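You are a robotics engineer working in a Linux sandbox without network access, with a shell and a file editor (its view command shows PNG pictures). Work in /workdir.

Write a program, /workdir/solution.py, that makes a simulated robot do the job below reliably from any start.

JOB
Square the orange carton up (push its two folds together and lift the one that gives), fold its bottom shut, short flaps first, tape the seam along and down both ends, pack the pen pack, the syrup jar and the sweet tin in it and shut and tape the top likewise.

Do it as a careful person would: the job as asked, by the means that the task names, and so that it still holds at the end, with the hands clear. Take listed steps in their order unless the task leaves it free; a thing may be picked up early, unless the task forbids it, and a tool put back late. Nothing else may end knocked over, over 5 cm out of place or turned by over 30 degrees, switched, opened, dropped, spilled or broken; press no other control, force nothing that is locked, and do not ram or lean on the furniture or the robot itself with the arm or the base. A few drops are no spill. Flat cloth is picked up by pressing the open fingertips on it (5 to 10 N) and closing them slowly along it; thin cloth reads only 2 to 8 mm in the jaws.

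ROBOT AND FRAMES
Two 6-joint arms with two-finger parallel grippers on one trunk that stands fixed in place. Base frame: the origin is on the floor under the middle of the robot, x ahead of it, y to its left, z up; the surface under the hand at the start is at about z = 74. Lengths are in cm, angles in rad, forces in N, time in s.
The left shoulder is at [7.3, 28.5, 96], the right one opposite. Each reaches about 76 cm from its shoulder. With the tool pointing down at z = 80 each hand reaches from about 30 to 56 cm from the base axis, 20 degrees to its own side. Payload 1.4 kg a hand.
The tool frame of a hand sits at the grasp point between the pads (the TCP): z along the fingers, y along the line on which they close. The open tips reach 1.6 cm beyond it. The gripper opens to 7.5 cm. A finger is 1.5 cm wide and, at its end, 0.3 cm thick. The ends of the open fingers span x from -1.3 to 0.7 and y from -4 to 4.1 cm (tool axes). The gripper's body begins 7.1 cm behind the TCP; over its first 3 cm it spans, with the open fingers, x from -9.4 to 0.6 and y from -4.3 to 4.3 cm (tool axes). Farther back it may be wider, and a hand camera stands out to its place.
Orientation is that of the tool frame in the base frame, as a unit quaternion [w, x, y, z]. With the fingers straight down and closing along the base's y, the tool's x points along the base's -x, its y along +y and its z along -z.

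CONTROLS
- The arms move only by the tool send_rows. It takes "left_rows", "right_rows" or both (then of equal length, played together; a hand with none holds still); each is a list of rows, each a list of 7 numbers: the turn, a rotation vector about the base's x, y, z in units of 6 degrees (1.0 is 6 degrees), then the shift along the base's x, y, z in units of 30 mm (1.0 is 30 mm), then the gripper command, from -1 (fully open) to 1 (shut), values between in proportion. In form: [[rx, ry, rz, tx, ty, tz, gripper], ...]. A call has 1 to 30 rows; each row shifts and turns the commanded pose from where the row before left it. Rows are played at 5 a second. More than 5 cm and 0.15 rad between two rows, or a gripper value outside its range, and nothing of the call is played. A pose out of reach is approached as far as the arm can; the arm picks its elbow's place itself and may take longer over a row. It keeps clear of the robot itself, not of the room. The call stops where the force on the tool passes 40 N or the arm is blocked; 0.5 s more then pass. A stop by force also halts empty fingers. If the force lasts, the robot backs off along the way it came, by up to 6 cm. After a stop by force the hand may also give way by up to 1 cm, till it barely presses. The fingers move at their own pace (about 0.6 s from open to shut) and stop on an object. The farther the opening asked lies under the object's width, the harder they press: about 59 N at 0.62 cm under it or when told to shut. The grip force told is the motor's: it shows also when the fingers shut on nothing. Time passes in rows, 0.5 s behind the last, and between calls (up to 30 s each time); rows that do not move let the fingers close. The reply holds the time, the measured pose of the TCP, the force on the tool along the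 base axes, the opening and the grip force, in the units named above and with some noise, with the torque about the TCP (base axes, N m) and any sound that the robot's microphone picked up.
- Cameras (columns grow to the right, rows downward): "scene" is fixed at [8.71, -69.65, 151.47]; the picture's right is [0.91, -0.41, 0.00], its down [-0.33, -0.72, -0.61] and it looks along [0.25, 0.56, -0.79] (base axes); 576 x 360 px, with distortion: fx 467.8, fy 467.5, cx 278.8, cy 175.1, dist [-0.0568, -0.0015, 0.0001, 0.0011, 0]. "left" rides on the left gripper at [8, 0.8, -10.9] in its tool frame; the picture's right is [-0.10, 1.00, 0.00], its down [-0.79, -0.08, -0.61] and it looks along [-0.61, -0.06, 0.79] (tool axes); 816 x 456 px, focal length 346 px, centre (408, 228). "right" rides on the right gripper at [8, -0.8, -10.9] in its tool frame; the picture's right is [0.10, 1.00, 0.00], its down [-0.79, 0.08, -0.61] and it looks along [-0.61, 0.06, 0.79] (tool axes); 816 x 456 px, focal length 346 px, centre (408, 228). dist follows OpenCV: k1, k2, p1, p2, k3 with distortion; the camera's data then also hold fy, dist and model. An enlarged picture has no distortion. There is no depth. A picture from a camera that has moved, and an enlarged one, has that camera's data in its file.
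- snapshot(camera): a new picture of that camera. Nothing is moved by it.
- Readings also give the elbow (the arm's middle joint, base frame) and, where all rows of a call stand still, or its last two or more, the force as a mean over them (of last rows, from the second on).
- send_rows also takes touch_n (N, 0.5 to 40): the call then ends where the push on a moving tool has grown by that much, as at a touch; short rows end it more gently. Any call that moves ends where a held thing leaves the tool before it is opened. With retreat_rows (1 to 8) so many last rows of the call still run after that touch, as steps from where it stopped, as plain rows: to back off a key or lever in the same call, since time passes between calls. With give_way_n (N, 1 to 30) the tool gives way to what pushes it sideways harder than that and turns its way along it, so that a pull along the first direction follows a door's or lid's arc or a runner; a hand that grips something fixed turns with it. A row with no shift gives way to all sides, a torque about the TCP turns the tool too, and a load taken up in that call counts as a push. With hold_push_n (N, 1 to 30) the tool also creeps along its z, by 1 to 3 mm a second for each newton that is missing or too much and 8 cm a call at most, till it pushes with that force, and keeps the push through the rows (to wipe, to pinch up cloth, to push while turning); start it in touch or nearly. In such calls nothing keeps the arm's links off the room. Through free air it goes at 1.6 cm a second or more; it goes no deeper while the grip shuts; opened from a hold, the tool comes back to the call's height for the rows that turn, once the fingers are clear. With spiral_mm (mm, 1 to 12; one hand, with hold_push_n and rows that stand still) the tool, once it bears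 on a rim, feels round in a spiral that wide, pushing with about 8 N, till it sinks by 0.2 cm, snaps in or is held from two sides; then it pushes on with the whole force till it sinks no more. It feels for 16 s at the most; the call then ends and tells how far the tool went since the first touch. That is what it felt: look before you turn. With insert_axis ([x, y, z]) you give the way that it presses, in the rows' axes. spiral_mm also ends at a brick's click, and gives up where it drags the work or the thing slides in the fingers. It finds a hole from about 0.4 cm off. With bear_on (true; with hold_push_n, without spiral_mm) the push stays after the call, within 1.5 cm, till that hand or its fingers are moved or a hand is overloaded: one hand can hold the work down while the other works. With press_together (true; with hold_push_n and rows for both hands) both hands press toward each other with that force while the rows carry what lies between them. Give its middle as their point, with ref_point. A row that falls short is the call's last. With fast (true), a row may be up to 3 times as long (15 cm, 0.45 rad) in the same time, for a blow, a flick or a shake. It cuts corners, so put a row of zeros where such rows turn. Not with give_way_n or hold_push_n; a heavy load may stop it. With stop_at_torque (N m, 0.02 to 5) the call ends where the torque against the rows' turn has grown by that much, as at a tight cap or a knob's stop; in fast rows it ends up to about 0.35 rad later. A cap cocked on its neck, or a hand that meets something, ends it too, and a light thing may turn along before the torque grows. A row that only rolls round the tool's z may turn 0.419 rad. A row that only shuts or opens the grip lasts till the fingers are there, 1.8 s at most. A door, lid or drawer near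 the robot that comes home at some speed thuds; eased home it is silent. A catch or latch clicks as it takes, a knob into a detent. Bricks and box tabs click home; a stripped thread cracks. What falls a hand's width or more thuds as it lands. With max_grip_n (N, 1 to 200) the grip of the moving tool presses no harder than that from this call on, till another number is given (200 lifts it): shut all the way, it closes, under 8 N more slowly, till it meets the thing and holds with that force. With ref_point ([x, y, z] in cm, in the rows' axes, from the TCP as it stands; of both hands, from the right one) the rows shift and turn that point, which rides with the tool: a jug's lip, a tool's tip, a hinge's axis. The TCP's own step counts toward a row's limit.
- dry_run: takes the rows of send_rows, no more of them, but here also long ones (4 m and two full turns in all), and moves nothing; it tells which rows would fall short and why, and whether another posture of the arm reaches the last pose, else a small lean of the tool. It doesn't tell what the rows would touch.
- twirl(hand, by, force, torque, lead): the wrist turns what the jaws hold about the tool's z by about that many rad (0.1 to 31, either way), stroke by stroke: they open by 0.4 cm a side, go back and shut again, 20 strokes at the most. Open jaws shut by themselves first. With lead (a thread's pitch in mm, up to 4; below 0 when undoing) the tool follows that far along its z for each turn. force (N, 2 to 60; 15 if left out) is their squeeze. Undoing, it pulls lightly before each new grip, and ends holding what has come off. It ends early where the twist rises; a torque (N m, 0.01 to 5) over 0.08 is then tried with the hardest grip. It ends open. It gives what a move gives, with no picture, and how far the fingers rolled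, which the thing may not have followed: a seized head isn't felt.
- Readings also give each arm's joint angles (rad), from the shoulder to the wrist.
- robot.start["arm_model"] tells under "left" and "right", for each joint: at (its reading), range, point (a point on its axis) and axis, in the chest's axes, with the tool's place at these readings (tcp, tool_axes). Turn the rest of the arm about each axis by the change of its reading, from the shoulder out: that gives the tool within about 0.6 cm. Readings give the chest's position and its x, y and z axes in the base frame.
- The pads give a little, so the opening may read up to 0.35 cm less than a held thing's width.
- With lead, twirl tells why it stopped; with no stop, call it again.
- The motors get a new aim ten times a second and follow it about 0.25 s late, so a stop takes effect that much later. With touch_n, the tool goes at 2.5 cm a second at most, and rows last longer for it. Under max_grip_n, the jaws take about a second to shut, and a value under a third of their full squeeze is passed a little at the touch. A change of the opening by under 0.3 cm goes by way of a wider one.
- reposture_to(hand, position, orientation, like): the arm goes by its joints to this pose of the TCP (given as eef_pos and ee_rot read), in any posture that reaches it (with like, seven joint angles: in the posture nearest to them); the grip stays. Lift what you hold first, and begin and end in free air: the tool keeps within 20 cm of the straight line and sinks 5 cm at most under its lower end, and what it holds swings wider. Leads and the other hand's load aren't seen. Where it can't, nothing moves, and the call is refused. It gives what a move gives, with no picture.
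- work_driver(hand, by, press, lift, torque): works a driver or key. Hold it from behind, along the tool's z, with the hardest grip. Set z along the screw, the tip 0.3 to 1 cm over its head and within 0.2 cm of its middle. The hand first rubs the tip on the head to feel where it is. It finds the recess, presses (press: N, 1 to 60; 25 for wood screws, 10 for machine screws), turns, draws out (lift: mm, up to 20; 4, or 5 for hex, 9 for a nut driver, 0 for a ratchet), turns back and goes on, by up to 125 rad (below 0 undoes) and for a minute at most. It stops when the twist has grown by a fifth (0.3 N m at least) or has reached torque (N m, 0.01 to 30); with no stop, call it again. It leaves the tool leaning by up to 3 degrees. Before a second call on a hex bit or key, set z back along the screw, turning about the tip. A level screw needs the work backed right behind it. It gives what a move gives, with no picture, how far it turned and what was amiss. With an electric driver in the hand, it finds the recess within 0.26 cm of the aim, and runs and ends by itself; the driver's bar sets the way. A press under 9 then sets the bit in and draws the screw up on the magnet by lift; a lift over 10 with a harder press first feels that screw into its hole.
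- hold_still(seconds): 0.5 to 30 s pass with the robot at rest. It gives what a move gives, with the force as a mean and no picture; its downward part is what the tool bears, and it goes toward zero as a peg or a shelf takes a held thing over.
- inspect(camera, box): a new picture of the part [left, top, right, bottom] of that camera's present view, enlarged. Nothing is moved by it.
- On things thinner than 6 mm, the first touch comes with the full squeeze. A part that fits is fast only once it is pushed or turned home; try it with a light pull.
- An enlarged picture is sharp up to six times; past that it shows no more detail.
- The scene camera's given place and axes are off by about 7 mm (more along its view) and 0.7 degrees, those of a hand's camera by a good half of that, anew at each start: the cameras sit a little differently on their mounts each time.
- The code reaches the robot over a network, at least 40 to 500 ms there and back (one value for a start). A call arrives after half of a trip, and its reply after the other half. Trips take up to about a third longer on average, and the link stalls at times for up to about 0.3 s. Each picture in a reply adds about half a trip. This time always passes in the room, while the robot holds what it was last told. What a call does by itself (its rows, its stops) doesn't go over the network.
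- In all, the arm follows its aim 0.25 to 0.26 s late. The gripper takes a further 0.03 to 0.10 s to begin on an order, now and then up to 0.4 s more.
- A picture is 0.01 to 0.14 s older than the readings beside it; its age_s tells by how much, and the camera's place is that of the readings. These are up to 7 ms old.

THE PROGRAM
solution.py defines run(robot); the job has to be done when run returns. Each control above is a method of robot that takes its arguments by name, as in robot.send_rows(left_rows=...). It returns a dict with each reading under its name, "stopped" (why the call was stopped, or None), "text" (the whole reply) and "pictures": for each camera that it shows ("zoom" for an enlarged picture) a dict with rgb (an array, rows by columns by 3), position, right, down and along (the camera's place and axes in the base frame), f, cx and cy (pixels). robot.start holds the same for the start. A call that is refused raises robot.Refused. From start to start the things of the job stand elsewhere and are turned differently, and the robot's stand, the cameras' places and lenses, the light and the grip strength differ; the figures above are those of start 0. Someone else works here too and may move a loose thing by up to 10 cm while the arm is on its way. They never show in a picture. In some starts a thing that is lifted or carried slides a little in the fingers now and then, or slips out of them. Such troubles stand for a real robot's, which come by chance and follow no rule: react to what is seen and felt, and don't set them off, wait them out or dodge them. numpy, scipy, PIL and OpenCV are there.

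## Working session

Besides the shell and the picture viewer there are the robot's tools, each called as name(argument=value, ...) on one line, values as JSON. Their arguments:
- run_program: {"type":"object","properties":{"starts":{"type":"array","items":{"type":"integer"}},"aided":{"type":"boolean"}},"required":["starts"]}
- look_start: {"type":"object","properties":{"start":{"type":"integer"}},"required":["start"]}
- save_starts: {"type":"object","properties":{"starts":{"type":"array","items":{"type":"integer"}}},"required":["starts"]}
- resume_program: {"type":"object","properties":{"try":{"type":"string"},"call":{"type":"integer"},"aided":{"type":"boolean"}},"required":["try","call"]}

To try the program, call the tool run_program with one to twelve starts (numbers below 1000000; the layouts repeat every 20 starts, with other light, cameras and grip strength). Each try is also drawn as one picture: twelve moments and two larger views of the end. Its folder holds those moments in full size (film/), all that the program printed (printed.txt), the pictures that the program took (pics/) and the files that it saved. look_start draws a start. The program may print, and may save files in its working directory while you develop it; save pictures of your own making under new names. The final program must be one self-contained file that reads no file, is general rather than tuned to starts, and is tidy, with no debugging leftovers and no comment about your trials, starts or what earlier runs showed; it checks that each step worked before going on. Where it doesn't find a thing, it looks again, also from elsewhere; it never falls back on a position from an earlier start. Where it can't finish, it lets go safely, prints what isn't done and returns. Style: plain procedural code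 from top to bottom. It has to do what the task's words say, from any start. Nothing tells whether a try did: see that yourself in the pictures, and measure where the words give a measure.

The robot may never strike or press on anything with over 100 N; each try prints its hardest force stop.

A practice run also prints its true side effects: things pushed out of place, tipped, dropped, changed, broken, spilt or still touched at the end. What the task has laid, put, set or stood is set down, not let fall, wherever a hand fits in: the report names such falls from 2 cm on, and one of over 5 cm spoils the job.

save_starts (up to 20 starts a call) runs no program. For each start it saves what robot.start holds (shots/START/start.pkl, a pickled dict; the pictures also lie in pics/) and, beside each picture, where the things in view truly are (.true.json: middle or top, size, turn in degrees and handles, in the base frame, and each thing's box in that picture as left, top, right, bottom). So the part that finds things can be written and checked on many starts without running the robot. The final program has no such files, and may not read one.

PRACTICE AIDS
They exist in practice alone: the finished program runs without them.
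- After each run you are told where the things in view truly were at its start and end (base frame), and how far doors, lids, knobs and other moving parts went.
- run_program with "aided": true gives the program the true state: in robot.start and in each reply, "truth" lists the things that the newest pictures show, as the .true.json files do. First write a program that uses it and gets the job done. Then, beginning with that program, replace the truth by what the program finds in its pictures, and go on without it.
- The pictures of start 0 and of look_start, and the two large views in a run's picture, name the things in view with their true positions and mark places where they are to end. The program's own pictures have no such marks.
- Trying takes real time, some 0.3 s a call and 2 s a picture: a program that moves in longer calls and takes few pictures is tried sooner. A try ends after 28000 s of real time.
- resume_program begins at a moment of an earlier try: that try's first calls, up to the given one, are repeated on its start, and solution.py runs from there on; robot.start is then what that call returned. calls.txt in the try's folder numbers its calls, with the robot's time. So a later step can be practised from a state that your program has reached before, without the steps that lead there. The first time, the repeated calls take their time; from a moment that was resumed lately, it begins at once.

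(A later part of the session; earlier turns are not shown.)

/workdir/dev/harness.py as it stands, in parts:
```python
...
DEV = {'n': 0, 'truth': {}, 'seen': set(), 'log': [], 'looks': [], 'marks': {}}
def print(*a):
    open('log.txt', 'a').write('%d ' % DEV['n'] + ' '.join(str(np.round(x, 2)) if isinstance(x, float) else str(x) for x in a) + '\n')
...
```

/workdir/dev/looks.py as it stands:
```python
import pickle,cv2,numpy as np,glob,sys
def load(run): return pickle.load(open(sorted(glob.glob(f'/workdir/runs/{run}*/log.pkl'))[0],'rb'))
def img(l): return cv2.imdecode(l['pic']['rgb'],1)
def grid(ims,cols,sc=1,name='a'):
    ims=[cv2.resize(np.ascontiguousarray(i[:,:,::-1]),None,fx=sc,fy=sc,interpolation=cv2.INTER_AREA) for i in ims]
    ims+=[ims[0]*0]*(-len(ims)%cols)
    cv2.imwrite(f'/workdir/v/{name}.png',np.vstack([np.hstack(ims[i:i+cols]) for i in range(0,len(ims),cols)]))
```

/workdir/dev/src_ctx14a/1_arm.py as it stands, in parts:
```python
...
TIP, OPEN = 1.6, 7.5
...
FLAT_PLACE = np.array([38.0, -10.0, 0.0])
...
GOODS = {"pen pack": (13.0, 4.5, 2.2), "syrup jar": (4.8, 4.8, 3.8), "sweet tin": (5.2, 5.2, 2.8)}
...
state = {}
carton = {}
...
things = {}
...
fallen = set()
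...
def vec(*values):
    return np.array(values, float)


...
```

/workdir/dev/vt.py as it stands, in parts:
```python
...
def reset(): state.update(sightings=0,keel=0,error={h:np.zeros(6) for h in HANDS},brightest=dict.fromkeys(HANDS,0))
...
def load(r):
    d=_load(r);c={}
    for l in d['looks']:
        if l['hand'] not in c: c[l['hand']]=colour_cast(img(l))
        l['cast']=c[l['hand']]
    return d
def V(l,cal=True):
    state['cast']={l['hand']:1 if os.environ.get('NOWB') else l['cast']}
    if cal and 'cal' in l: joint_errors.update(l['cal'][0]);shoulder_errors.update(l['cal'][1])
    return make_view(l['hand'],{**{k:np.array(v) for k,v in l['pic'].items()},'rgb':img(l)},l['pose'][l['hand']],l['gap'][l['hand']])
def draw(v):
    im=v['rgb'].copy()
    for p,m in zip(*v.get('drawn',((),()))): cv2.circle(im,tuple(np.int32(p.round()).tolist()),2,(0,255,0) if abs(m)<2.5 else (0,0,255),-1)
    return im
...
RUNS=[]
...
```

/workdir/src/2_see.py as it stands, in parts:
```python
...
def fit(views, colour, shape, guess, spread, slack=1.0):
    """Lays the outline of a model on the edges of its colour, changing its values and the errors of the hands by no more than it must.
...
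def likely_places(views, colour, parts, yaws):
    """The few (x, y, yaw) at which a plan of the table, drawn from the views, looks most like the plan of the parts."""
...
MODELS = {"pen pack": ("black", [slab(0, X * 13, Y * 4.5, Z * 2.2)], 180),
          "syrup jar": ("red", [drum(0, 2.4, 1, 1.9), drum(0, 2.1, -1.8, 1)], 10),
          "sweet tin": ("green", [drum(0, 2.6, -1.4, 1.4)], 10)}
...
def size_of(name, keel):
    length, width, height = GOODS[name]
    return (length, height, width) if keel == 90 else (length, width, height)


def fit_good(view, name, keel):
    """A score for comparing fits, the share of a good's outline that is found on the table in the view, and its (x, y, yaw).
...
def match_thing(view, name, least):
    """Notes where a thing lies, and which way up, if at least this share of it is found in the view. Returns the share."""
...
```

```bash
cd /workdir; sed -n 440,870p src/3_job.py
```

```text
    """Pinches a short flap against the inside of its wall, so that it springs back no farther than flat."""
    hand = FOLDING[wall][0]
    end, side = (1 if wall == "far" else -1), SIDE[hand]
    across = heading(carton["seam"] + 90)

    def inner_finger(inward, rise, force=0, gap=OPEN):
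        lean = 1.6 * max(rise - 1, 0)
        axes = turn(across, -10 if wall == "far" else 3 - lean) @ tool(-90 * side, 22 + lean, -90 * side)
        point = flap_point(wall, 90, inward)[0] + across * 1.4 * side + Z * rise
        return {hand: loaded(hand, tip_at(point + axes[:, 1] * side * end * gap / 2, axes), (Z * -force, point))}

    def depth():
        return flap_point(wall, 0, 0)[0][2] - fingertip(hand)[2]

    travel(inner_finger(3.5, 9.5), gaps={hand: OPEN})
    along, _, view = sighted(hand, 10.6 * end)
    state["offset"] = along, flap_edge(view, end)
    move(*[inner_finger(*at) for at in ((3.5, 5.5), (3.8, 3.3, 1), (4.5, 1.8, 4), (4.7, 0, 5), (4.4, -2, 5), (4, -3.2, 5))], pace=1)
    for _ in range(4):
        if depth() < 2.3:
            print("wiggle", depth())
            move(*[steadying(wall, twist=twist) for twist in (9, -9, 0)], pace=1)
    if depth() < 1.2:
        raise Trouble(f"the fingers did not get down behind the {wall} flap")
    gaps = list(np.linspace(OPEN, 0.6, 12)) + [0.6] * 4
    try:
        move(*[inner_finger(min(gap - 0.3, 4), -3.2, 3, gap) for gap in gaps], gaps={hand: gaps}, max_grip_n=25)
    except Trouble as trouble:
        if "left the tool" not in str(trouble):
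            raise
        move(*[inner_finger(0.3, -3.2, 3, 0.6)] * 6, gaps={hand: 0.6})
    squeezing = state["reply"][hand + "_gripper_force"] > 3
    pinched = depth() > 2 and (0.5 if squeezing else 0.8) < opening(hand) < 4.8
    print("pinched", depth(), opening(hand), state["reply"][hand + "_gripper_force"])
    # A flap that cannot be bent all the way is given time to take its set.
    if pinched and opening(hand) > 1.9:
        call("hold_still", seconds=6 * opening(hand))
    gaps = np.linspace(1, OPEN, 7)
    move(*[inner_finger(min(gap - 0.3, 3.8), -2.7, 1, gap) for gap in gaps], gaps={hand: gaps}, max_grip_n=200)
    move(inner_finger(4.5, 0), inner_finger(4.5, 3), inner_finger(4, 9.5))
    if not pinched:
        raise Trouble(f"the fingers did not pinch the {wall} flap")
    carton[wall] = 90


def shut_flap(wall):
    hand = FOLDING[wall][0]
    helper = other(hand)
    state["offset"] = 0, 0
    travel({**steadying(wall, away=1), **on_flap(wall, -19, 11)}, gaps={hand: OPEN * (wall != "left"), helper: OPEN * (wall != "right")})
    if wall in SHORT_FLAPS:
        move(steadying(wall))
        set_fingers(helper, 0, 45)
        if not 0.12 < opening(helper) < 0.6:
            raise Trouble("the steadying hand missed its flap")
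        along, across, _ = sighted(hand, 10.6 * cos(WALLS[wall][0]))
        state["offset"] = along, (np.clip(across, -1.2, 1.2) + 0.6) * (wall == "far")
    if wall == "far":
        set_fingers(hand, 0)
    fold_flap(wall)
    if wall in SHORT_FLAPS:
        crease(wall)
        move(*[steadying(wall, twist=twist) for twist in (5, -5, 0)], pace=1)
        set_fingers(helper, OPEN)
    move(steadying(wall, away=1))
    locate_carton()


# ---------------------------------------------------------------- taping

# Where the gun is laid so that the right hand can grip it either way round.
GUN_STAND = (vec(35, -50, 0), 50)
# Where the hand has room to lie on its side.
GUN_RIGHTING = [(vec(41, -50, 0), yaw) for yaw in (-100, -165)]
GUN_GRIP = turn(Y, -15) @ down(180)
# The gun is swung between lying and hanging by way of this pose, with its nose low over the table.
GUN_RAISED = (vec(46, -36, 98), turn(Z, 150) @ turn(Y, 55) @ GUN_GRIP)


def taping_grip(place, yaw):
    return gun_frame(place, yaw, 0)[0], turn(Z, yaw) @ GUN_GRIP


def roller(along, rise, tilt, push=0, press=0, across=0):
    """A step that holds the gun's roller over the seam, its handle tilted towards the robot; it pushes along the seam and presses down."""
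    axes = turn(Z, carton["seam"]) @ turn(Y, -tilt) @ np.column_stack([-Z, X, -Y])
    point = spot(*state["trim"] + (along, across, RIM[carton["posture"]] + 0.45 + rise))
    grip = point - axes @ state["roller"]
    force = heading(carton["seam"]) * push - Z * press
    return {"right": loaded("right", (grip, axes @ GUN_GRIP), (Z * GUN_WEIGHT, grip + axes @ GUN_MASS), (force, point))}


def roller_now():
    """Where the readings put the roller: along the seam, across it and over the carton's top."""
    position, axes = measured("right")
    return (position + axes @ GUN_GRIP.T @ state["roller"] - spot(0, 0, RIM[carton["posture"]] + 0.45)) @ turn(Z, carton["seam"])


def roll(along, rise, tilt, push=0, press=0):
    """Moves the roller and trims the steps that follow back over the seam. Returns how far it is from where it was sent."""
    move(roller(along, rise, tilt, push, press), pace=0.7 if push or press else 1.2)
    miss = roller_now() - (along, 0, rise)
    state["trim"][1] = np.clip(state["trim"][1] - 0.6 * miss[1] * (abs(miss[1]) < 1.6), -2.5, 2.5)
    return miss


def bear_on(along, rise, tilt, push=0, press=0):
    """Brings the roller to bear on a wall or on the top, and trims the steps that follow to where it meets it."""
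    roll(along, rise, tilt)
    axis = 2 if press else 0
    for _ in range(2):
        state["trim"][axis] = np.clip(roll(along, rise, tilt, push, press)[axis], -2.5, 2.5)


def start_strip():
    """Sticks the end of the tape low on the far wall, feeling sideways until it is heard to rip off the roll, and rolls it up the wall."""
    roll(13.5, 0.8, 8)
    across, rise = roller_seen(aligned(look("left"))) - roller_now()[1:]
    print("roller", -across, rise, DEV["share"])
    state["heard"] = ""
    move(roller(14.5, 0, 8))
    for aside in (0, 0.8, -0.8, 1.6, -1.6, 0):
        state["roller"] = GUN_ROLLER - (rise, 0, across + aside)
        roll(14, -5.3, 8)
        bear_on(11.7, -5.3, 8, -6.5 - abs(aside))
        if "rip" in state["heard"]:
            break
    for rise in (-3, -0.7):
        roll(11.7, rise, 8, -6.5)
    print("far wall", aside, state["heard"].count("rip"), state["trim"])
    move(roller(11.7, -0.7, 8, -1), roller(11.9, 2.9, 8), roller(9.2, 2.9, 8), pace=1)


def end_strip():
    """Rolls on until the roller drops over the near edge, then down the near wall, and draws the gun away so that it cuts the tape."""
    for along in np.arange(-7, -15, -1):
        if roll(along, 0.8, 48, 0, 5.5)[2] < state["trim"][2] - 1:
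            break
    print("top end", along, state["heard"].count("rip"), state["trim"])
    state["trim"][1] = 0
    move(roller(along, -2, 48), pace=1)
    state["trim"][0] = np.clip(roller_now()[0] + 12.2, -1.5, 1.5)
    bear_on(-11.2, -1.5, 48, 6)
    for rise in (-4, -7):
        roll(-11.2, rise, 48, 6)
    print("near end", state["heard"].count("rip"), state["trim"], state["heard"].count("snap"))
    move(roller(-11.2, -7, 48), roller(-14.5, -6, 35), roller(-17, -5, 15), roller(-17, 8, 12))


def hold_long_flaps():
    top = RIM[carton["posture"]]
    profile = ((7, 0, 7.5), (5, 0, 7.5), (4, 2, 7.5), (3.5, 5, 6.8), (3, 8, 6.2), (2, 10, 5.5), (1, 12, 5), (0.3, 14, 5), (0.3, 18, 5))
    travel({"left": tip_at(spot(-5, 0, top + 9.5), tool(0, 36, 0))}, gaps={"left": OPEN})
    middle = spot(-5, 3.75 * (sin(carton["right"]) - sin(carton["left"])) + sighted("left", -5)[1], top)
    move(*[pushing("left", middle + Z * rise, tool(0, 30, 0), Z * -force) for rise, force, _ in profile],
         gaps={"left": [gap for _, _, gap in profile]})
    if abs(fingertip("left")[2] - top - 0.4) > 1.2:
        raise Trouble("the long flaps do not lie flat")


def tape():
    """Holds the long flaps shut and rolls one strip up the far wall, along the seam and down the near wall."""
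    top = RIM[carton["posture"]] + 0.45
    pose = take("right", GUN, taping_grip)
    state.update(roller=GUN_ROLLER, trim=np.zeros(3))
    hold_long_flaps()
    swing = [carrying("right", GUN, via) for via in (pose, shifted(pose, Z * 4), GUN_RAISED)]
    move(*swing, roller(15, 4, 8, across=-16), roller(14, 4, 8))
    start_strip()
    bear_on(9.2, 0.8, 8, press=6)
    roll(6, 0.8, 8, press=6)
    move(*[{"left": tip_at(spot(along, across, top + rise), tool(0, 30, 0))} for along, across, rise in ((-5, 0, 0), (-5.5, 1, 2), (-7, 8, 2.5))])
    move(*[pushing("left", spot(1, across, top + rise), tool(-60, 50, 15), Z * -force) for across, rise, force in ((8, 3, 0), (5.7, 1.5, 0), (5.7, 0, 0), (5.7, 0, 24))],
         gaps={"left": 0})
    for along, tilt in ((2.5, 9), (-1, 11), (-5, 15)):
        roll(along, 0.8, tilt, -0.5, 6)
    move(roller(-5, 0.8, 15, 0, 2), roller(-5, 1, 48, 0, 1), pace=1.5)
    bear_on(-5, 0.8, 48, press=5.5)
    end_strip()
    move({"left": tip_at(spot(1, 5.7, top), tool(-60, 50, 15))}, {"left": tip_at(spot(1, 11, top + 4), tool(-60, 50, 15))})
    move(roller(9, 7, 8, across=-18), *swing[:0:-1])
    set_down("right", GUN, pose)
    check_seam()


def check_seam():
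    """Notes whether the flaps lie shut, with tape along the seam and down both end walls."""
    carton.update(left=90, right=90)
    views = locate_carton()
    settle(FAR_WATCH)
    views.append(aligned(look("right")))
    top = np.any([tape_shows(view, [(along, 0) for along in range(-9, 10, 2)]) for view in views[:2]], axis=0)
    ends = [tape_shows(view, [(along, -depth) for depth in (1.5, 3, 4.5)]) for view, along in ((views[0], -10.9), (views[2], 10.9))]
    print("yellower", *DEV.pop("yellower"))
    state["taped"] = top.all() and np.all(ends) and min(carton["left"], carton["right"]) > 60


# ---------------------------------------------------------------- packing

def inside(name, rise, along, lean, across=0):
    """A step that holds a good so far over the carton's floor."""
    pose = grip_pose(name, spot(along, across, 0), carton["seam"], lean, 2 * across)
    return {"left": shifted(pose, Z * (0.7 + rise))}


def pack(name):
    lean, along, across = PACKING[name]
    goal = spot(along, across, 0), carton["seam"]
    beneath = sum(size_of(good, keels[good])[2] for good in GOODS if ball_gaps(outline(name, *goal), outline(good, *things[good])).min() < -1)
    pose = take("left", name, lambda place, yaw: packing_grip(name, place, yaw)[1])
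    move({"left": shifted(pose, Z * 7)})
    # The hand with its camera is nearly as long as the carton: the good goes in first, then the hand moves forward to let the camera in.
    way_in = [inside(name, *at) for at in ((22, along / 2 + 1, 28), (14.5, along / 2 + 1, 16 + lean / 3), (13.5, along + 0.5, 12 + lean / 2),
                                           (10.5, along + 0.7, lean), (6, along, lean), (3.5, along, lean, across))]
    travel(way_in[0])
    move(*way_in[1:], pace=1.5)
    # The camera may catch on the near wall and the wrist may come to rest on the far flap, so the hand feels its way down.
    for ahead, tilt, allowed in ((0, 0, 1.1), (0.9, 0, 1.1), (0.7, 5, 1.5 + beneath), (-0.5, 4, 2.1 + beneath)):
        with suppress(Trouble):
            move(inside(name, -1.5, along + ahead, lean + tilt, across), pace=0.8)
        height = measured("left")[0][2] - inside(name, 0, along, lean, across)["left"][0][2]
        print("floor", height, beneath)
        if height < allowed:
            break
    else:
        raise Trouble(f"the {name} did not get down to the carton's floor")
    let_go("left", size_of(name, keels[name])[1] + 1)
    things[name] = goal
    move(*way_in[::-1], gaps={"left": [state["gap"]["left"]] * 3 + [OPEN] * 3})


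def seen_inside(name):
    """Whether a good is seen in the carton from one of two places over it."""
    for along, lean in ((-2, 11), (-4.5, 8)):
        settle({"left": tip_at(spot(along, 0, TABLE + 21), tool(0, lean, 0))})
        if match_packed(aligned(look("left")), name):
            print("inside", DEV["share"])
            return True
        print("not inside", DEV["share"])
    return False


# ---------------------------------------------------------------- the job

def back_off():
    """Draws the hands up and away from whatever they touch, and puts what they hold back where it was taken."""
    for hand in HANDS:
        if len(state["load"][hand]):
            fallen.add(state["origin"][0])
        if opening(hand) < 1.7 or not len(state["load"][hand]):
            let_go(hand, np.clip(opening(hand), 3, OPEN))
        position, axes = measured(hand)
        steps = [{hand: (position, axes)}]
        for rise in range(1, 29, 3):
            pose = eased(hand, (position + Z * rise - axes[:, 2] * 1.5, axes))
            if leeway(hand, pose) < 0 or clearances(arm_balls(hand, joints_for(hand, steps[-1][hand])), NO_BALLS)[[0, 4]].min() > 2:
                break
            steps.append({hand: pose})
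        with suppress(Trouble):
            move(*steps)
    for hand in HANDS:
        if len(state["load"][hand]):
            bring(hand, *state["origin"])


def attempt(what, step, done, review, tries=5):
    """Repeats a step until done() holds; after trouble the hands back off and review() finds things anew."""
    troubled = False
    for _ in range(tries):
        try:
            if troubled:
                back_off()
                review()
                troubled = False
            if not done():
                step()
            if done():
                return
        except Trouble as trouble:
            print(f"Trouble while trying to {what}: {trouble}.")
            troubled = True
    raise Defeat(f"several tries to {what} failed")


def put_in_place():
    attempt("stand the carton at the work place", lambda: carry(carton["posture"]), in_place, locate_carton)


def make_room():
    attempt("move the goods aside", park_next_good, goods_parked, lambda: find(*GOODS), tries=9)


def erect():
    def square():
        attempt("slide the flat carton into place", place_flat, flat_in_place, locate_carton, tries=5)
        square_up(next(notches))

    notches = itertools.cycle((0.65, 0.45, 0.8))
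    locate_carton()
    attempt("square the carton up", square, lambda: carton["posture"] == "tube", lambda: locate_carton("flat", "tube"), tries=9)


def turn_to(posture):
    before = carton["posture"]
    attempt("turn the carton", lambda: carry(posture), lambda: carton["posture"] == posture, lambda: locate_carton(before, posture))


def open_flaps():
    return [wall for wall in FOLDING if carton[wall] < (80 if wall in SHORT_FLAPS else 36)]


def fold_flaps():
    def step():
        put_in_place()
        shut_flap(open_flaps()[0])

    attempt("fold the flaps", step, lambda: not open_flaps(), locate_carton, tries=20)


def find_gun():
    """Finds the gun and, if it has keeled over, lays it flat."""
    def step():
        shift("right", GUN, max(GUN_RIGHTING, key=lambda goal: shift_grip("right", GUN, *things[GUN], goal)[0]))
        review()

    def review():
        things.pop(GUN, None)
        find(GUN)

    review()
    attempt("lay the tape gun flat", step, lambda: keels[GUN] == 0, review)


def gun_at(place, yaw):
    return np.linalg.norm(things[GUN][0] - place) < 2.5 and abs(wrap(things[GUN][1] - yaw)) < 10


def lay_gun(goal):
    def step():
        direct = gun_at(*GUN_STAND) or shift_grip("right", GUN, *things[GUN], goal)[0] > 0
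        shift("right", GUN, goal if direct else GUN_STAND)
        look_closely("right", GUN)

    if GUN not in things:
        find_gun()
    attempt("move the tape gun", step, lambda: gun_at(*goal), find_gun)


def return_gun():
    """Lays the gun where it was first picked up, or a little nearer if that is at the end of the arm's reach."""
    place, yaw = state["gun home"]
    goals = [(place + unit(GUN_STAND[0] - place) * nearer, yaw) for nearer in (0, 1, 2)]
    lay_gun(max(goals, key=lambda goal: min(shift_grip("right", GUN, *GUN_STAND, goal)[0], 0.3)))


def tape_seam():
    def step():
        lay_gun(GUN_STAND)
        put_in_place()
        tape()

    def review():
        things.pop(GUN, None)
        check_seam()

    state["taped"] = False
    attempt("tape the seam", step, lambda: state["taped"], review, tries=7)


def pack_goods():
    def step():
        if parking_merit(name, *things[name]) < -0.5:
            shift("left", name, parking_place(name)[0])
        put_in_place()
        pack(name)
        review()

    def review():
        locate_carton()
        if not seen_inside(name):
            find(name)

    for name in PACKING:
        attempt(f"pack the {name}", step, lambda: in_carton(things[name][0]), review)


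def survey():
    locate_carton()
    find(*GOODS, GUN)


STAGES = (("find the things", survey),
          ("move the goods aside", make_room),
          ("square the carton up", erect),
          ("stand it bottom up", lambda: turn_to("inverted")),
          ("fold its bottom shut", fold_flaps),
          ("tape its bottom", tape_seam),
          ("lay the tape gun aside", lambda: lay_gun(GUN_STAND)),
          ("tip it on end", lambda: turn_to("on end")),
          ("stand it upright", lambda: turn_to("upright")),
          ("pack the goods", pack_goods),
          ("fold its top shut", fold_flaps),
          ("tape its top", tape_seam),
          ("put the tape gun back", return_gun))



def begin(robot):
    state.update(robot=robot, reply=robot.start, heard="", sightings=0, skew=0, adrift=set(), gap=dict.fromkeys(HANDS, OPEN),
                 load=dict.fromkeys(HANDS, NO_BALLS), brightest=dict.fromkeys(HANDS, 0), cast={})
    state["pose"] = {hand: measured(hand) for hand in HANDS}
    carton.update(dict.fromkeys(WALLS, 0), posture="flat", centre=FLAT_PLACE, seam=0, shear=0)


def run(robot):
    begin(robot)
    for k, (_, stage) in enumerate(STAGES):
        try:
            stage()
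        except (Trouble, Defeat) as reason:
            print(f"Stopped because {reason}. Not done: {', '.join(what for what, _ in STAGES[k:])}.")
            with suppress(Trouble):
                back_off()
            break
    with suppress(Trouble):
        settle(WATCH)
```

```bash
cd /workdir; ls runs/093_start80/pics | grep png | tr '\n' ' '; cat dev/pics.py; cat dev/vt.py; cat mk; cat mkfinal
```

```text
000_left.png 000_right.png 000_scene.png 002_left.png 003_right.png 005_left.png 007_right.png 009_right.png 012_left.png 014_left.png 017_left.png 019_left.png 022_left.png 024_left.png 027_left.png 029_left.png 032_left.png 034_left.png 035_zoom.png 042_left.png 045_left.png 047_left.png 050_left.png 052_left.png 055_left.png 068_left.png 070_left.png 073_left.png 075_left.png 078_left.png 080_left.png 083_left.png 085_left.png 088_left.png 090_left.png 091_zoom.png 098_left.png 101_left.png 103_left.png 105_left.png 108_left.png 110_left.png 113_left.png 115_left.png 117_left.png 120_left.png 122_left.png 125_left.png 127_left.png 129_left.png 132_left.png 133_zoom.png 139_left.png 142_left.png 144_left.png 146_left.png 148_left.png 151_left.png 153_left.png 156_left.png 158_left.png 160_left.png 163_left.png 165_left.png 167_left.png 169_left.png 172_left.png 173_zoom.png 179_left.png 182_left.png 184_left.png 186_left.png 188_left.png 191_left.png 193_left.png 195_left.png 197_left.png 200_left.png 202_left.png 204_left.png 206_left.png 207_zoom.png 214_left.png 216_left.png 218_left.png 220_left.png 223_left.png 225_left.png 227_left.png 229_left.png 231_left.png 234_left.png 236_left.png 238_left.png 240_left.png 241_zoom.png 248_left.png 250_left.png 252_left.png 254_left.png 256_left.png 259_left.png 261_left.png 263_left.png 265_left.png 267_left.png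 270_left.png 272_left.png 274_left.png 276_left.png 278_left.png 279_zoom.png 286_left.png 288_left.png 290_left.png 292_left.png 294_left.png 296_left.png 299_left.png 301_left.png 303_left.png 305_left.png 307_left.png 309_left.png 312_left.png from looks import *
ims=[]
for a in sys.argv[3:]:
    r,ns=a.split(':');L={l['n']:l for l in load(r)['looks']}
    for n in ns.split(','):
        im=img(L[int(n)]);cv2.putText(im,r[-2:]+'@'+n,(5,440),0,1,(255,0,255),2);ims.append(im)
grid(ims,int(sys.argv[1]),float(sys.argv[2]))
import sys,os,time;sys.path.insert(0,'/workdir')
exec(open('/workdir/src/1_arm.py').read())
exec(open('/workdir/src/2_see.py').read());exec(open('/workdir/src/3_job.py').read());state.update(gap=dict.fromkeys(HANDS,OPEN),load=dict.fromkeys(HANDS,NO_BALLS))
from looks import *
np.set_printoptions(precision=1,suppress=True,linewidth=200)
def reset(): state.update(sightings=0,keel=0,error={h:np.zeros(6) for h in HANDS},brightest=dict.fromkeys(HANDS,0))
reset();DEV={}
_load=load
def load(r):
    d=_load(r);c={}
    for l in d['looks']:
        if l['hand'] not in c: c[l['hand']]=colour_cast(img(l))
        l['cast']=c[l['hand']]
    return d
def V(l,cal=True):
    state['cast']={l['hand']:1 if os.environ.get('NOWB') else l['cast']}
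    if cal and 'cal' in l: joint_errors.update(l['cal'][0]);shoulder_errors.update(l['cal'][1])
    return make_view(l['hand'],{**{k:np.array(v) for k,v in l['pic'].items()},'rgb':img(l)},l['pose'][l['hand']],l['gap'][l['hand']])
def draw(v):
    im=v['rgb'].copy()
    for p,m in zip(*v.get('drawn',((),()))): cv2.circle(im,tuple(np.int32(p.round()).tolist()),2,(0,255,0) if abs(m)<2.5 else (0,0,255),-1)
    return im
def pairs(run):
    L=load(run)['looks'];return [(L[i-1],l) for i,l in enumerate(L) if 'true' in l]
def true_thing(l,name):
    t=l['truth'][name];c=vec(*t['centre'][:2],0)
    return (c+turn(Z,t['yaw'])@vec(-5.5,-2,0),t['yaw']) if name==GUN else (c,t['yaw'] if name=='pen pack' else 0)
RUNS=[]
for d in sorted(glob.glob('/workdir/runs/*/log.pkl')):
    r=d.split('/')[-2]
    if int(r[:3])>=56 and os.path.getsize(d)>1e6: RUNS.append(r)
#!/usr/bin/env python3
# mk [run:mark ...]: experiment() from stdin -> solution.py
import sys,glob,pickle,base64,ast,os
res={}
for a in sys.argv[1:]:
    r,k=a.split(':');f=glob.glob('/workdir/runs/%s*/log.pkl'%r)[0]
    m=pickle.load(open(f,'rb'))['marks'][k]
    res[a]=base64.b64encode(m).decode();print(f.split('/')[-2],'resume at call',pickle.loads(m)['n'])
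fs=sorted(glob.glob('/workdir/src/*.py'))+['/workdir/dev/harness.py']+['/workdir/dev/watch.py']
s=''.join(open(f).read() for f in fs)+'\nRESUME=%r\n'%res+sys.stdin.read()
ast.parse(s);open('/workdir/solution.py','w').write(s)
#!/usr/bin/env python3
import glob,re,ast
s='\n'.join(open(f).read().rstrip('\n')+'\n\n' for f in sorted(glob.glob('/workdir/src/*.py')))
L=[l for l in s.split('\n') if not (re.match(r'\s*print\("',l) or 'DEV' in l or 'view["drawn"]' in l)]
s=re.sub(r'\n{4,}','\n\n\n','\n'.join(L)).rstrip('\n')+'\n'
ast.parse(s);open('/workdir/solution.py','w').write(s);print(len(s.split('\n')),'lines');print([l.strip()[:60] for l in L if 'print(' in l])
```

```bash
cd /workdir; ./py dev/pics.py 2 .8 093_start80:10,12,55,98; ls v | head
```

```text
a.png
all0.png
all1.png
b.png
```

View /workdir/v/a.png

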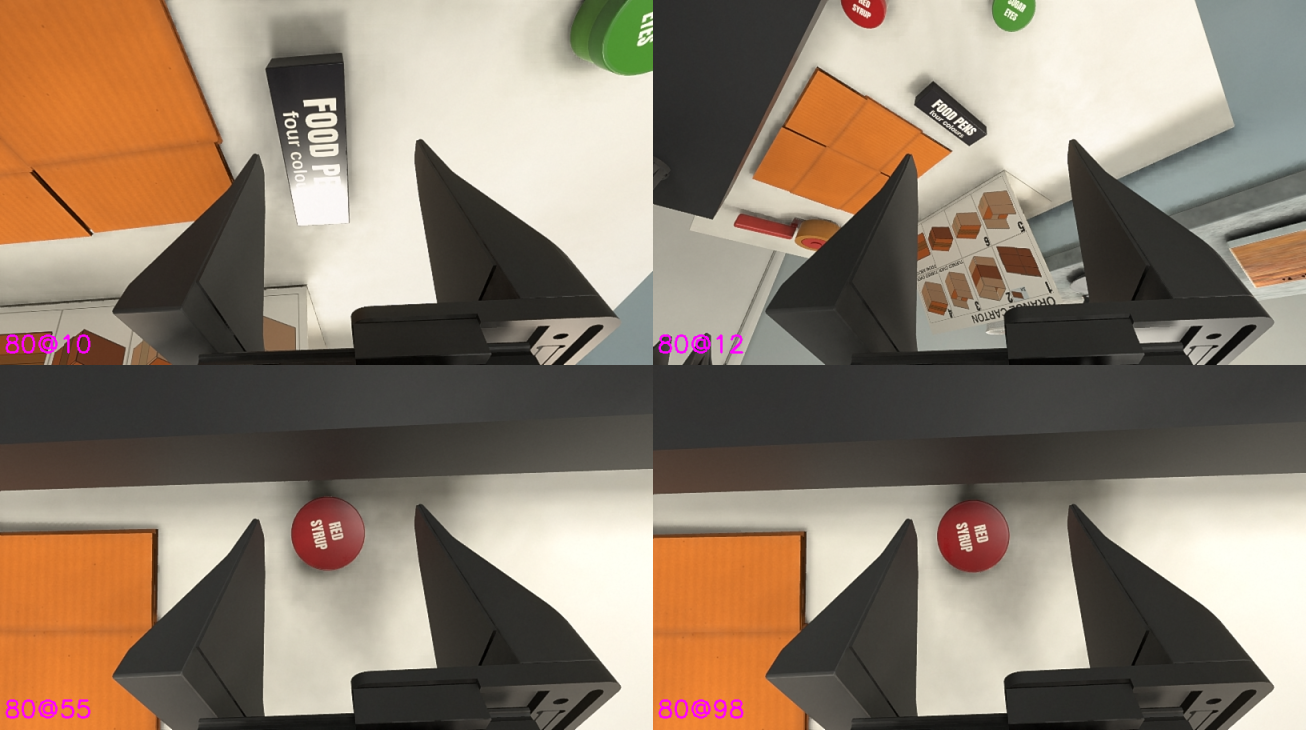

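```bash
cd /workdir; cat > /tmp/a.py <<'E'
from vt import *
d=load('093_start80');L={l['n']:l for l in d['looks']}
carton.update(posture='flat',centre=FLAT_PLACE,seam=0)
for l in d['looks'][:12]:
    V(l)
ims=[]
for n in (55,98):
    l=L[n];v=V(l);things['syrup jar']=(vec(19,8,0),0)
    print(l['cast'],fit_good(v,'syrup jar',0))
    colour,parts,period=MODELS['syrup jar'];parts=[parts[0]+Z*size_of('syrup jar',0)[2]/2]
    print(fit([v],'red',lambda:parts,vec(19,8,0),vec(3,3,15),0.4), likely_places([v],'red',parts,range(0,10,15)))
    ims+=[draw(v),np.dstack([np.uint8(v['red']*255)]*3)]
grid(ims,2,.8)
E
./py /tmp/a.py
```

```text
[1.  1.  0.9] (np.float64(1.0823810637118894), np.float64(0.3333333333333333), array([19. ,  7.3,  0.1]))
(np.float64(0.7774149839638889), np.float64(0.2631578947368421), array([19. ,  7.5, -0.2]), array([[-0. , -0.1, -0. , -0.1,  0. ,  0.2]])) [array([19.,  7.,  0.]), array([20.5, 14.5,  0. ]), array([20.5,  0. ,  0. ])]
[1.  1.  0.9] (np.float64(1.8058713897173513), np.float64(0.49056603773584906), array([18.5,  7.2,  0.1]))
(np.float64(1.6178117492805706), np.float64(0.44642857142857145), array([18.5,  7.3,  0.1]), array([[-0.1, -0. , -0. , -0.1,  0. ,  0.1]])) [array([19.,  7.,  0.]), array([20., 15.,  0.]), array([27.5, 21.5,  0. ])]
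```

View /workdir/v/a.png

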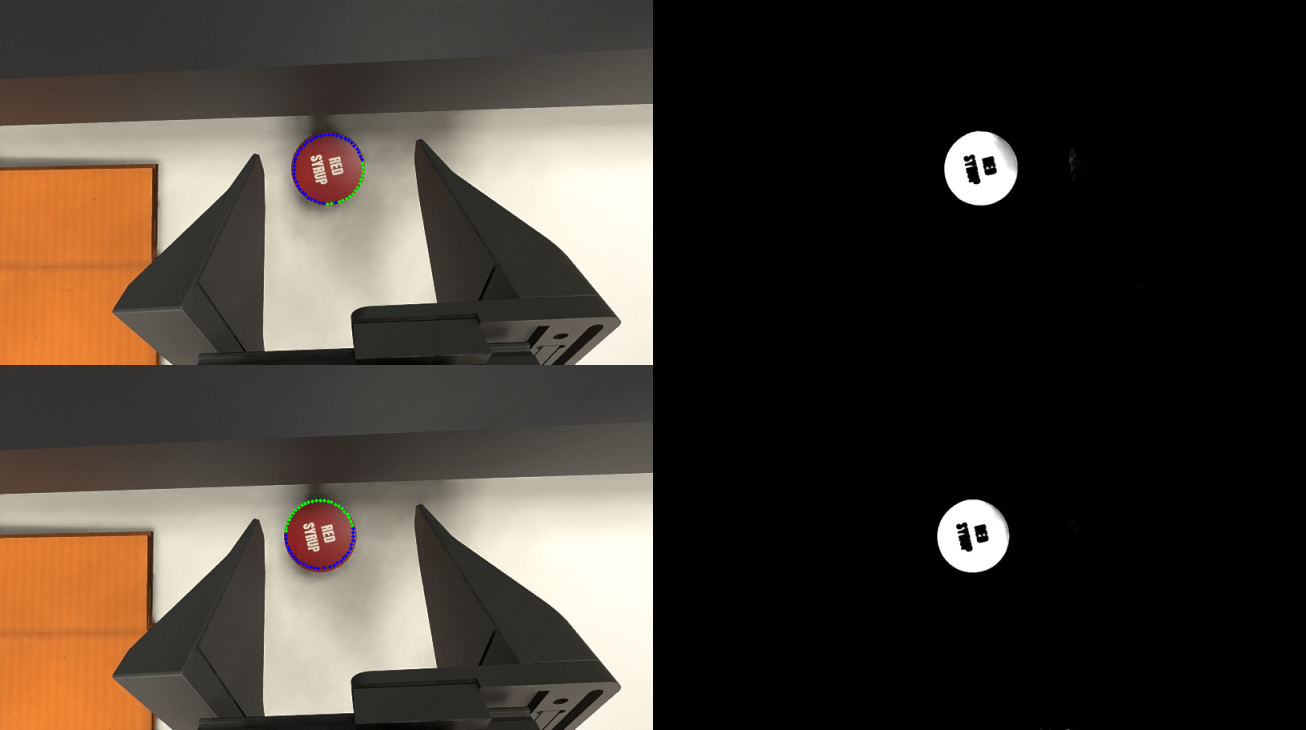

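```bash
cd /workdir; cat dev/goodset.py; echo ----; cat dev/vgood.py; echo ---; grep -n "GOODS *=" src/1_arm.py; grep -h -E "^[0-9]+ (jar|tin|pen) NOT" runs/09*/log.txt runs/08[5-9]*/log.txt | awk '{print $2}' | sort | uniq -c; grep -c -E "^[0-9]+ (jar|tin|pen) NOT" runs/09*/log.txt | grep -v ":0"; sed -n 1,80p dev/watch.py
```

```text
from vt import *
S=[];keys=set()
for r in RUNS:
    if int(r[:3])<79: continue
    for l in load(r)['looks']:
        if l['hand']!='left' or l['kind'] not in('find','<dictcomp>','look_closely') or 'cal' not in l: continue
        if not all(n in l['truth'] for n in GOODS): continue
        k=(r[4:],*np.round(l['pose']['left'][0]/2),*[tuple(np.round(vec(*l['truth'][n]['centre'])/2)) for n in GOODS],l['carton']['posture'])
        if k in keys: continue
        keys.add(k);l['tag']=f"{r[:3]}_{r[9:]}@{l['n']}";S.append(l)
pickle.dump(S,open('/tmp/goodset.pkl','wb'));print(len(S),sum(l['kind']=='look_closely' for l in S))
----
from vt import *
from multiprocessing import Pool
S=pickle.load(open('/tmp/goodset.pkl','rb'))
NAMES=[g for g in GOODS if g[-3:] in os.environ.get('G','ack jar tin')]
def one(i):
    l=S[i];carton.update(l['carton']);reset();v=V(l);close=l['kind']=='look_closely';R=[]
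    if in_carton(l['pose']['left'][0]*(1,1,0)): return []
    if not close: v=aligned(v)
    for n in NAMES:
        things.clear();things.update(l['things']);fallen.clear()
        if len(sys.argv)>1:
            fallen.add(n)
            if close and l.get('name')!=n: continue
        if match_thing(v,n,.01)<.01: continue
        t=l['truth'][n];k=keels[n];_,s,val=DEV['fits'][k];vis,pr=DEV['feat'][val[0]]
        R.append(dict(i=i,tag=l['tag'],close=close,own=l.get('name')==n,n=n,s=s,vis=vis,pr=pr,k=k,fits=DEV['fits'],e=np.linalg.norm(val[:2]-t['centre'][:2]),tilt=t.get('tilt',0),seen=n in l['seen'],val=val))
    return R
R=sum(Pool(2).map(one,range(len(S))),[]);pickle.dump(R,open('/tmp/R.pkl','wb'))
for n in NAMES:
    for c in (0,1):
        A=[x for x in R if x['n']==n and x['close']==c and (x['s']>=.45 or c and x['own'] and x['e']<2)]
        F=[x for x in A if x['e']>(2 if c else 3.5)];T=[x for x in A if x['e']<=(2 if c else 3.5) and (x['own'] or not c)]
        print(n,c,len(T),'true pct',*[k+str(np.round(np.percentile([x[k] for x in T],(0,5,25,50,95,100))*100).astype(int)) for k in('s','vis','pr')],'keels',{(a,b):sum((x['tilt']>60)==a and x['k']==b for x in T) for a in (0,1) for b in (0,90,180)} if len(sys.argv)>1 else '')
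        print('   false',len(F),' '.join('%d/v%d/p%d/e%d'%(x['s']*100,x['vis']*100,x['pr']*100,x['e'])+'k'*(x['k']>0) for x in sorted(F,key=lambda x:-x['s'])[:20]))
---
37:GOODS = {"pen pack": (13.0, 4.5, 2.2), "syrup jar": (4.8, 4.8, 3.8), "sweet tin": (5.2, 5.2, 2.8)}
     93 jar
    147 pen
    133 tin
runs/090_start61/log.txt:4
runs/090_start64/log.txt:5
runs/090_start65/log.txt:5
runs/090_start66/log.txt:3
runs/090_start71/log.txt:1
runs/090_start72/log.txt:6
runs/090_start76/log.txt:4
runs/090_start77/log.txt:13
runs/090_start78/log.txt:33
runs/090_start79/log.txt:5
runs/091_start46/log.txt:2
runs/091_start51/log.txt:1
runs/091_start61/log.txt:1
runs/091_start78/log.txt:1
runs/092_start51/log.txt:1
runs/092_start60/log.txt:1
runs/092_start61/log.txt:4
runs/092_start63/log.txt:8
runs/092_start66/log.txt:2
runs/092_start69/log.txt:1
runs/092_start70/log.txt:4
runs/092_start78/log.txt:1
runs/093_start80/log.txt:46
runs/093_start81/log.txt:3
runs/093_start82/log.txt:4
runs/093_start84/log.txt:1
runs/093_start85/log.txt:3
runs/093_start86/log.txt:1
runs/093_start87/log.txt:1
runs/093_start88/log.txt:1
runs/093_start89/log.txt:1
runs/093_start94/log.txt:1
_look, _mc, _mt = look, match_carton, match_thing
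def look(hand):
    v = _look(hand); DEV['fresh'] = DEV['seen'] | DEV.get('last', set()); DEV['last'] = DEV['seen']
    pic = {**{k: v[k] for k in ('position', 'right', 'down', 'along', 'f', 'cx', 'cy')}, 'rgb': cv2.imencode('.png', v['rgb'])[1]}
    DEV['looks'].append(dict(kind=traceback.extract_stack()[-2].name, n=DEV['n'], pic=pic, carton=dict(carton), things=dict(things), truth=dict(DEV['truth']), seen=set(DEV['seen']), cal=(dict(joint_errors), dict(shoulder_errors)), pose={h: reading(h) for h in HANDS}, gap={h: opening(h) for h in HANDS}, hand=hand))
    return v
def match_carton(views, postures):
    ok = _mc(views, postures); s = ''
    if DEV['truth']:
        try:
            t = truth_carton(); DEV['looks'][-1]['true'] = {**carton, **t}
            s = f"E{((carton['centre'] - t['centre']) @ turn(Z, t['seam']))[:2]} {carton['seam'] - t['seam']:.0f} {carton['shear'] - t.get('shear', carton['shear']):.0f}" + ''.join(f" {w[0]}{t[w]:.0f}" for w in ('near', 'far') if t.get(w, 0) > 5 and t['left'] < 20)
        except KeyError: pass
    if state['sightings'] == 4: print('cal', *[np.degrees(joint_errors[h][3:]) for h in HANDS])
    print(show(carton) if ok else 'NO CARTON', DEV['share'], s); return ok
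def match_thing(view, name, *a):
    sh = _mt(view, name, *a); ok = sh >= a[0]; s = ''; DEV['looks'][-1]['name'] = name
    if ok and name in DEV['truth']:
        t = DEV['truth'][name]; c = vec(*t['handles'][0][:2], 0) + heading(t['yaw']) * 3.7 if name == GUN else vec(*t['centre'][:2], 0); s = f"E{np.linalg.norm(things[name][0] - c):.1f}"
    if name in DEV['truth'] and DEV['truth'][name].get('tilt', 0) > 5: t = DEV['truth'][name]; s += f" T{t['tilt']}" + f" {t['centre']} {t['yaw']}" * (not ok)
    print(name[-3:] if name != 'pen pack' else 'pen', *(['%.0f,%.0f' % tuple(things[name][0][:2]) + (',%.0f' % things[name][1]) * (MODELS.get(name,(0,0,360))[2] > 10)] if ok else ['NOT']), DEV['share'][1:], s); return sh
```

```bash
cd /workdir; cat > dev/closeset.py <<'E'
from vt import *
S=[];keys=set()
for r in RUNS:
    if int(r[:3])<85: continue
    d=load(r);reset();br=0
    for l in d['looks']:
        if l['hand']!='left': continue
        if l['gap']['left']>OPEN-.06 and l['n']<60: br=np.maximum(br,img(l).max(axis=2))
        if l['kind']!='look_closely' or l.get('name') not in l['truth']: continue
        n=l['name'];t=l['truth'][n]
        if t.get('tilt',0)>5 or np.linalg.norm(l['things'][n][0][:2]-t['centre'][:2])>3: continue
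        k=(r[4:],n,*np.round(l['pose']['left'][0]/2))
        if k in keys: continue
        keys.add(k);l['tag']=f"{r[:3]}_{r[9:]}@{l['n']}";l['br']=cv2.imencode('.png',np.uint8(br))[1];S.append(l)
pickle.dump(S,open('/tmp/closeset.pkl','wb'));print(len(S))
E
cat > dev/vclose.py <<'E'
from vt import *
from multiprocessing import Pool
S=pickle.load(open('/tmp/closeset.pkl','rb'))
def one(i):
    l=S[i];carton.update(l['carton']);reset();state['brightest']['left']=cv2.imdecode(l['br'],0);v=V(l);n=l['name']
    things.clear();things.update(l['things']);fallen.clear()
    s=match_thing(v,n,.01);val=DEV['fits'][0][2];t=l['truth'][n]
    colour,parts,period=MODELS[n];parts=[parts[0]+Z*size_of(n,0)[2]/2]
    fit([v],colour,lambda:parts,val,vec(3,3,15),0.4);m=v['drawn'][1]
    return dict(tag=l['tag'],n=n,s=s,m=np.median(m[m<99]),e=np.linalg.norm(val[:2]-t['centre'][:2]),val=val)
R=Pool(2).map(one,range(len(S)));pickle.dump(R,open('/tmp/RC%s.pkl'%''.join(sys.argv[1:]),'wb'))
for n in GOODS:
    A=sorted([x for x in R if x['n']==n],key=lambda x:x['s'])
    print(n,len(A),*[k+str(np.round(np.percentile([x[k] for x in A],(0,5,25,50,75,95,100))*f).astype(int)) for k,f in(('s',100),('m',10),('e',10))])
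    print('  ',' '.join('%s:%d/m%.1f/e%.1f'%(x['tag'],x['s']*100,x['m'],x['e']) for x in A[:8]))
E
time ./py dev/closeset.py; time ./py dev/vclose.py 0
```

```text
349
real	0m28.250s
user	0m22.792s
sys	0m3.182s
multiprocessing.pool.RemoteTraceback: 
"""
Traceback (most recent call last):
  File "/workdir/dev/vclose.py", line 9, in one
    fit([v],colour,lambda:parts,val,vec(3,3,15),0.4);m=v['drawn'][1]
    ~~~^^^^^^^^^^^^^^^^^^^^^^^^^^^^^^^^^^^^^^^^^^^^^
  File "<string>", line 122, in fit
TypeError: object of type 'NoneType' has no len()
"""

The above exception was the direct cause of the following exception:

Traceback (most recent call last):
  File "/workdir/dev/vclose.py", line 11, in <module>
    R=Pool(2).map(one,range(len(S)));pickle.dump(R,open('/tmp/RC%s.pkl'%''.join(sys.argv[1:]),'wb'))
TypeError: object of type 'NoneType' has no len()

real	0m25.026s
user	0m43.139s
sys	0m0.277s
```

```bash
cd /workdir; sed -i "s/^    colour,parts,period=MODELS\[n\]/    if val is None: return dict(n=None)\n&/" dev/vclose.py; time ./py dev/vclose.py 0
```

```text
pen pack 114 s[36 66 78 82 91 97 97] m[-2  0  1  1  2  5 12] e[ 0  1  2  3  4  9 23]
   090_72@314:36/m0.1/e2.3 090_72@318:37/m0.1/e2.3 093_80@14:44/m1.1/e1.0 093_80@10:45/m1.2/e1.1 092_51@10:57/m1.0/e0.5 091_51@10:59/m1.0/e0.5 088_43@52:70/m0.0/e0.2 089_43@180:70/m0.3/e0.2
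syrup jar 83 s[23 86 94 94 95 95 95] m[-2  0  1  1  2  7 31] e[ 0  1  1  2  4  6 16]
   090_76@328:23/m-0.0/e0.5 093_80@55:33/m3.1/e0.6 090_76@330:64/m0.2/e0.8 090_64@22:83/m0.2/e0.2 085_50@21:85/m0.7/e0.3 092_69@324:87/m0.1/e0.1 088_58@66:89/m-0.2/e0.2 093_84@22:90/m0.4/e0.5
sweet tin 109 s[30 63 89 93 95 96 96] m[-13  -5  -3  -2  -1   1   6] e[ 0  2  6  8  9 12 25]
   090_77@311:29/m0.1/e0.6 090_77@313:48/m-0.3/e0.7 093_87@35:55/m-1.3/e2.1 091_51@30:56/m-0.1/e0.2 091_51@32:61/m-0.2/e0.3 089_58@140:62/m-0.4/e0.3 090_71@30:63/m-0.4/e0.3 092_51@32:65/m-0.2/e0.2
real	0m33.403s
user	1m4.409s
sys	0m0.430s
```

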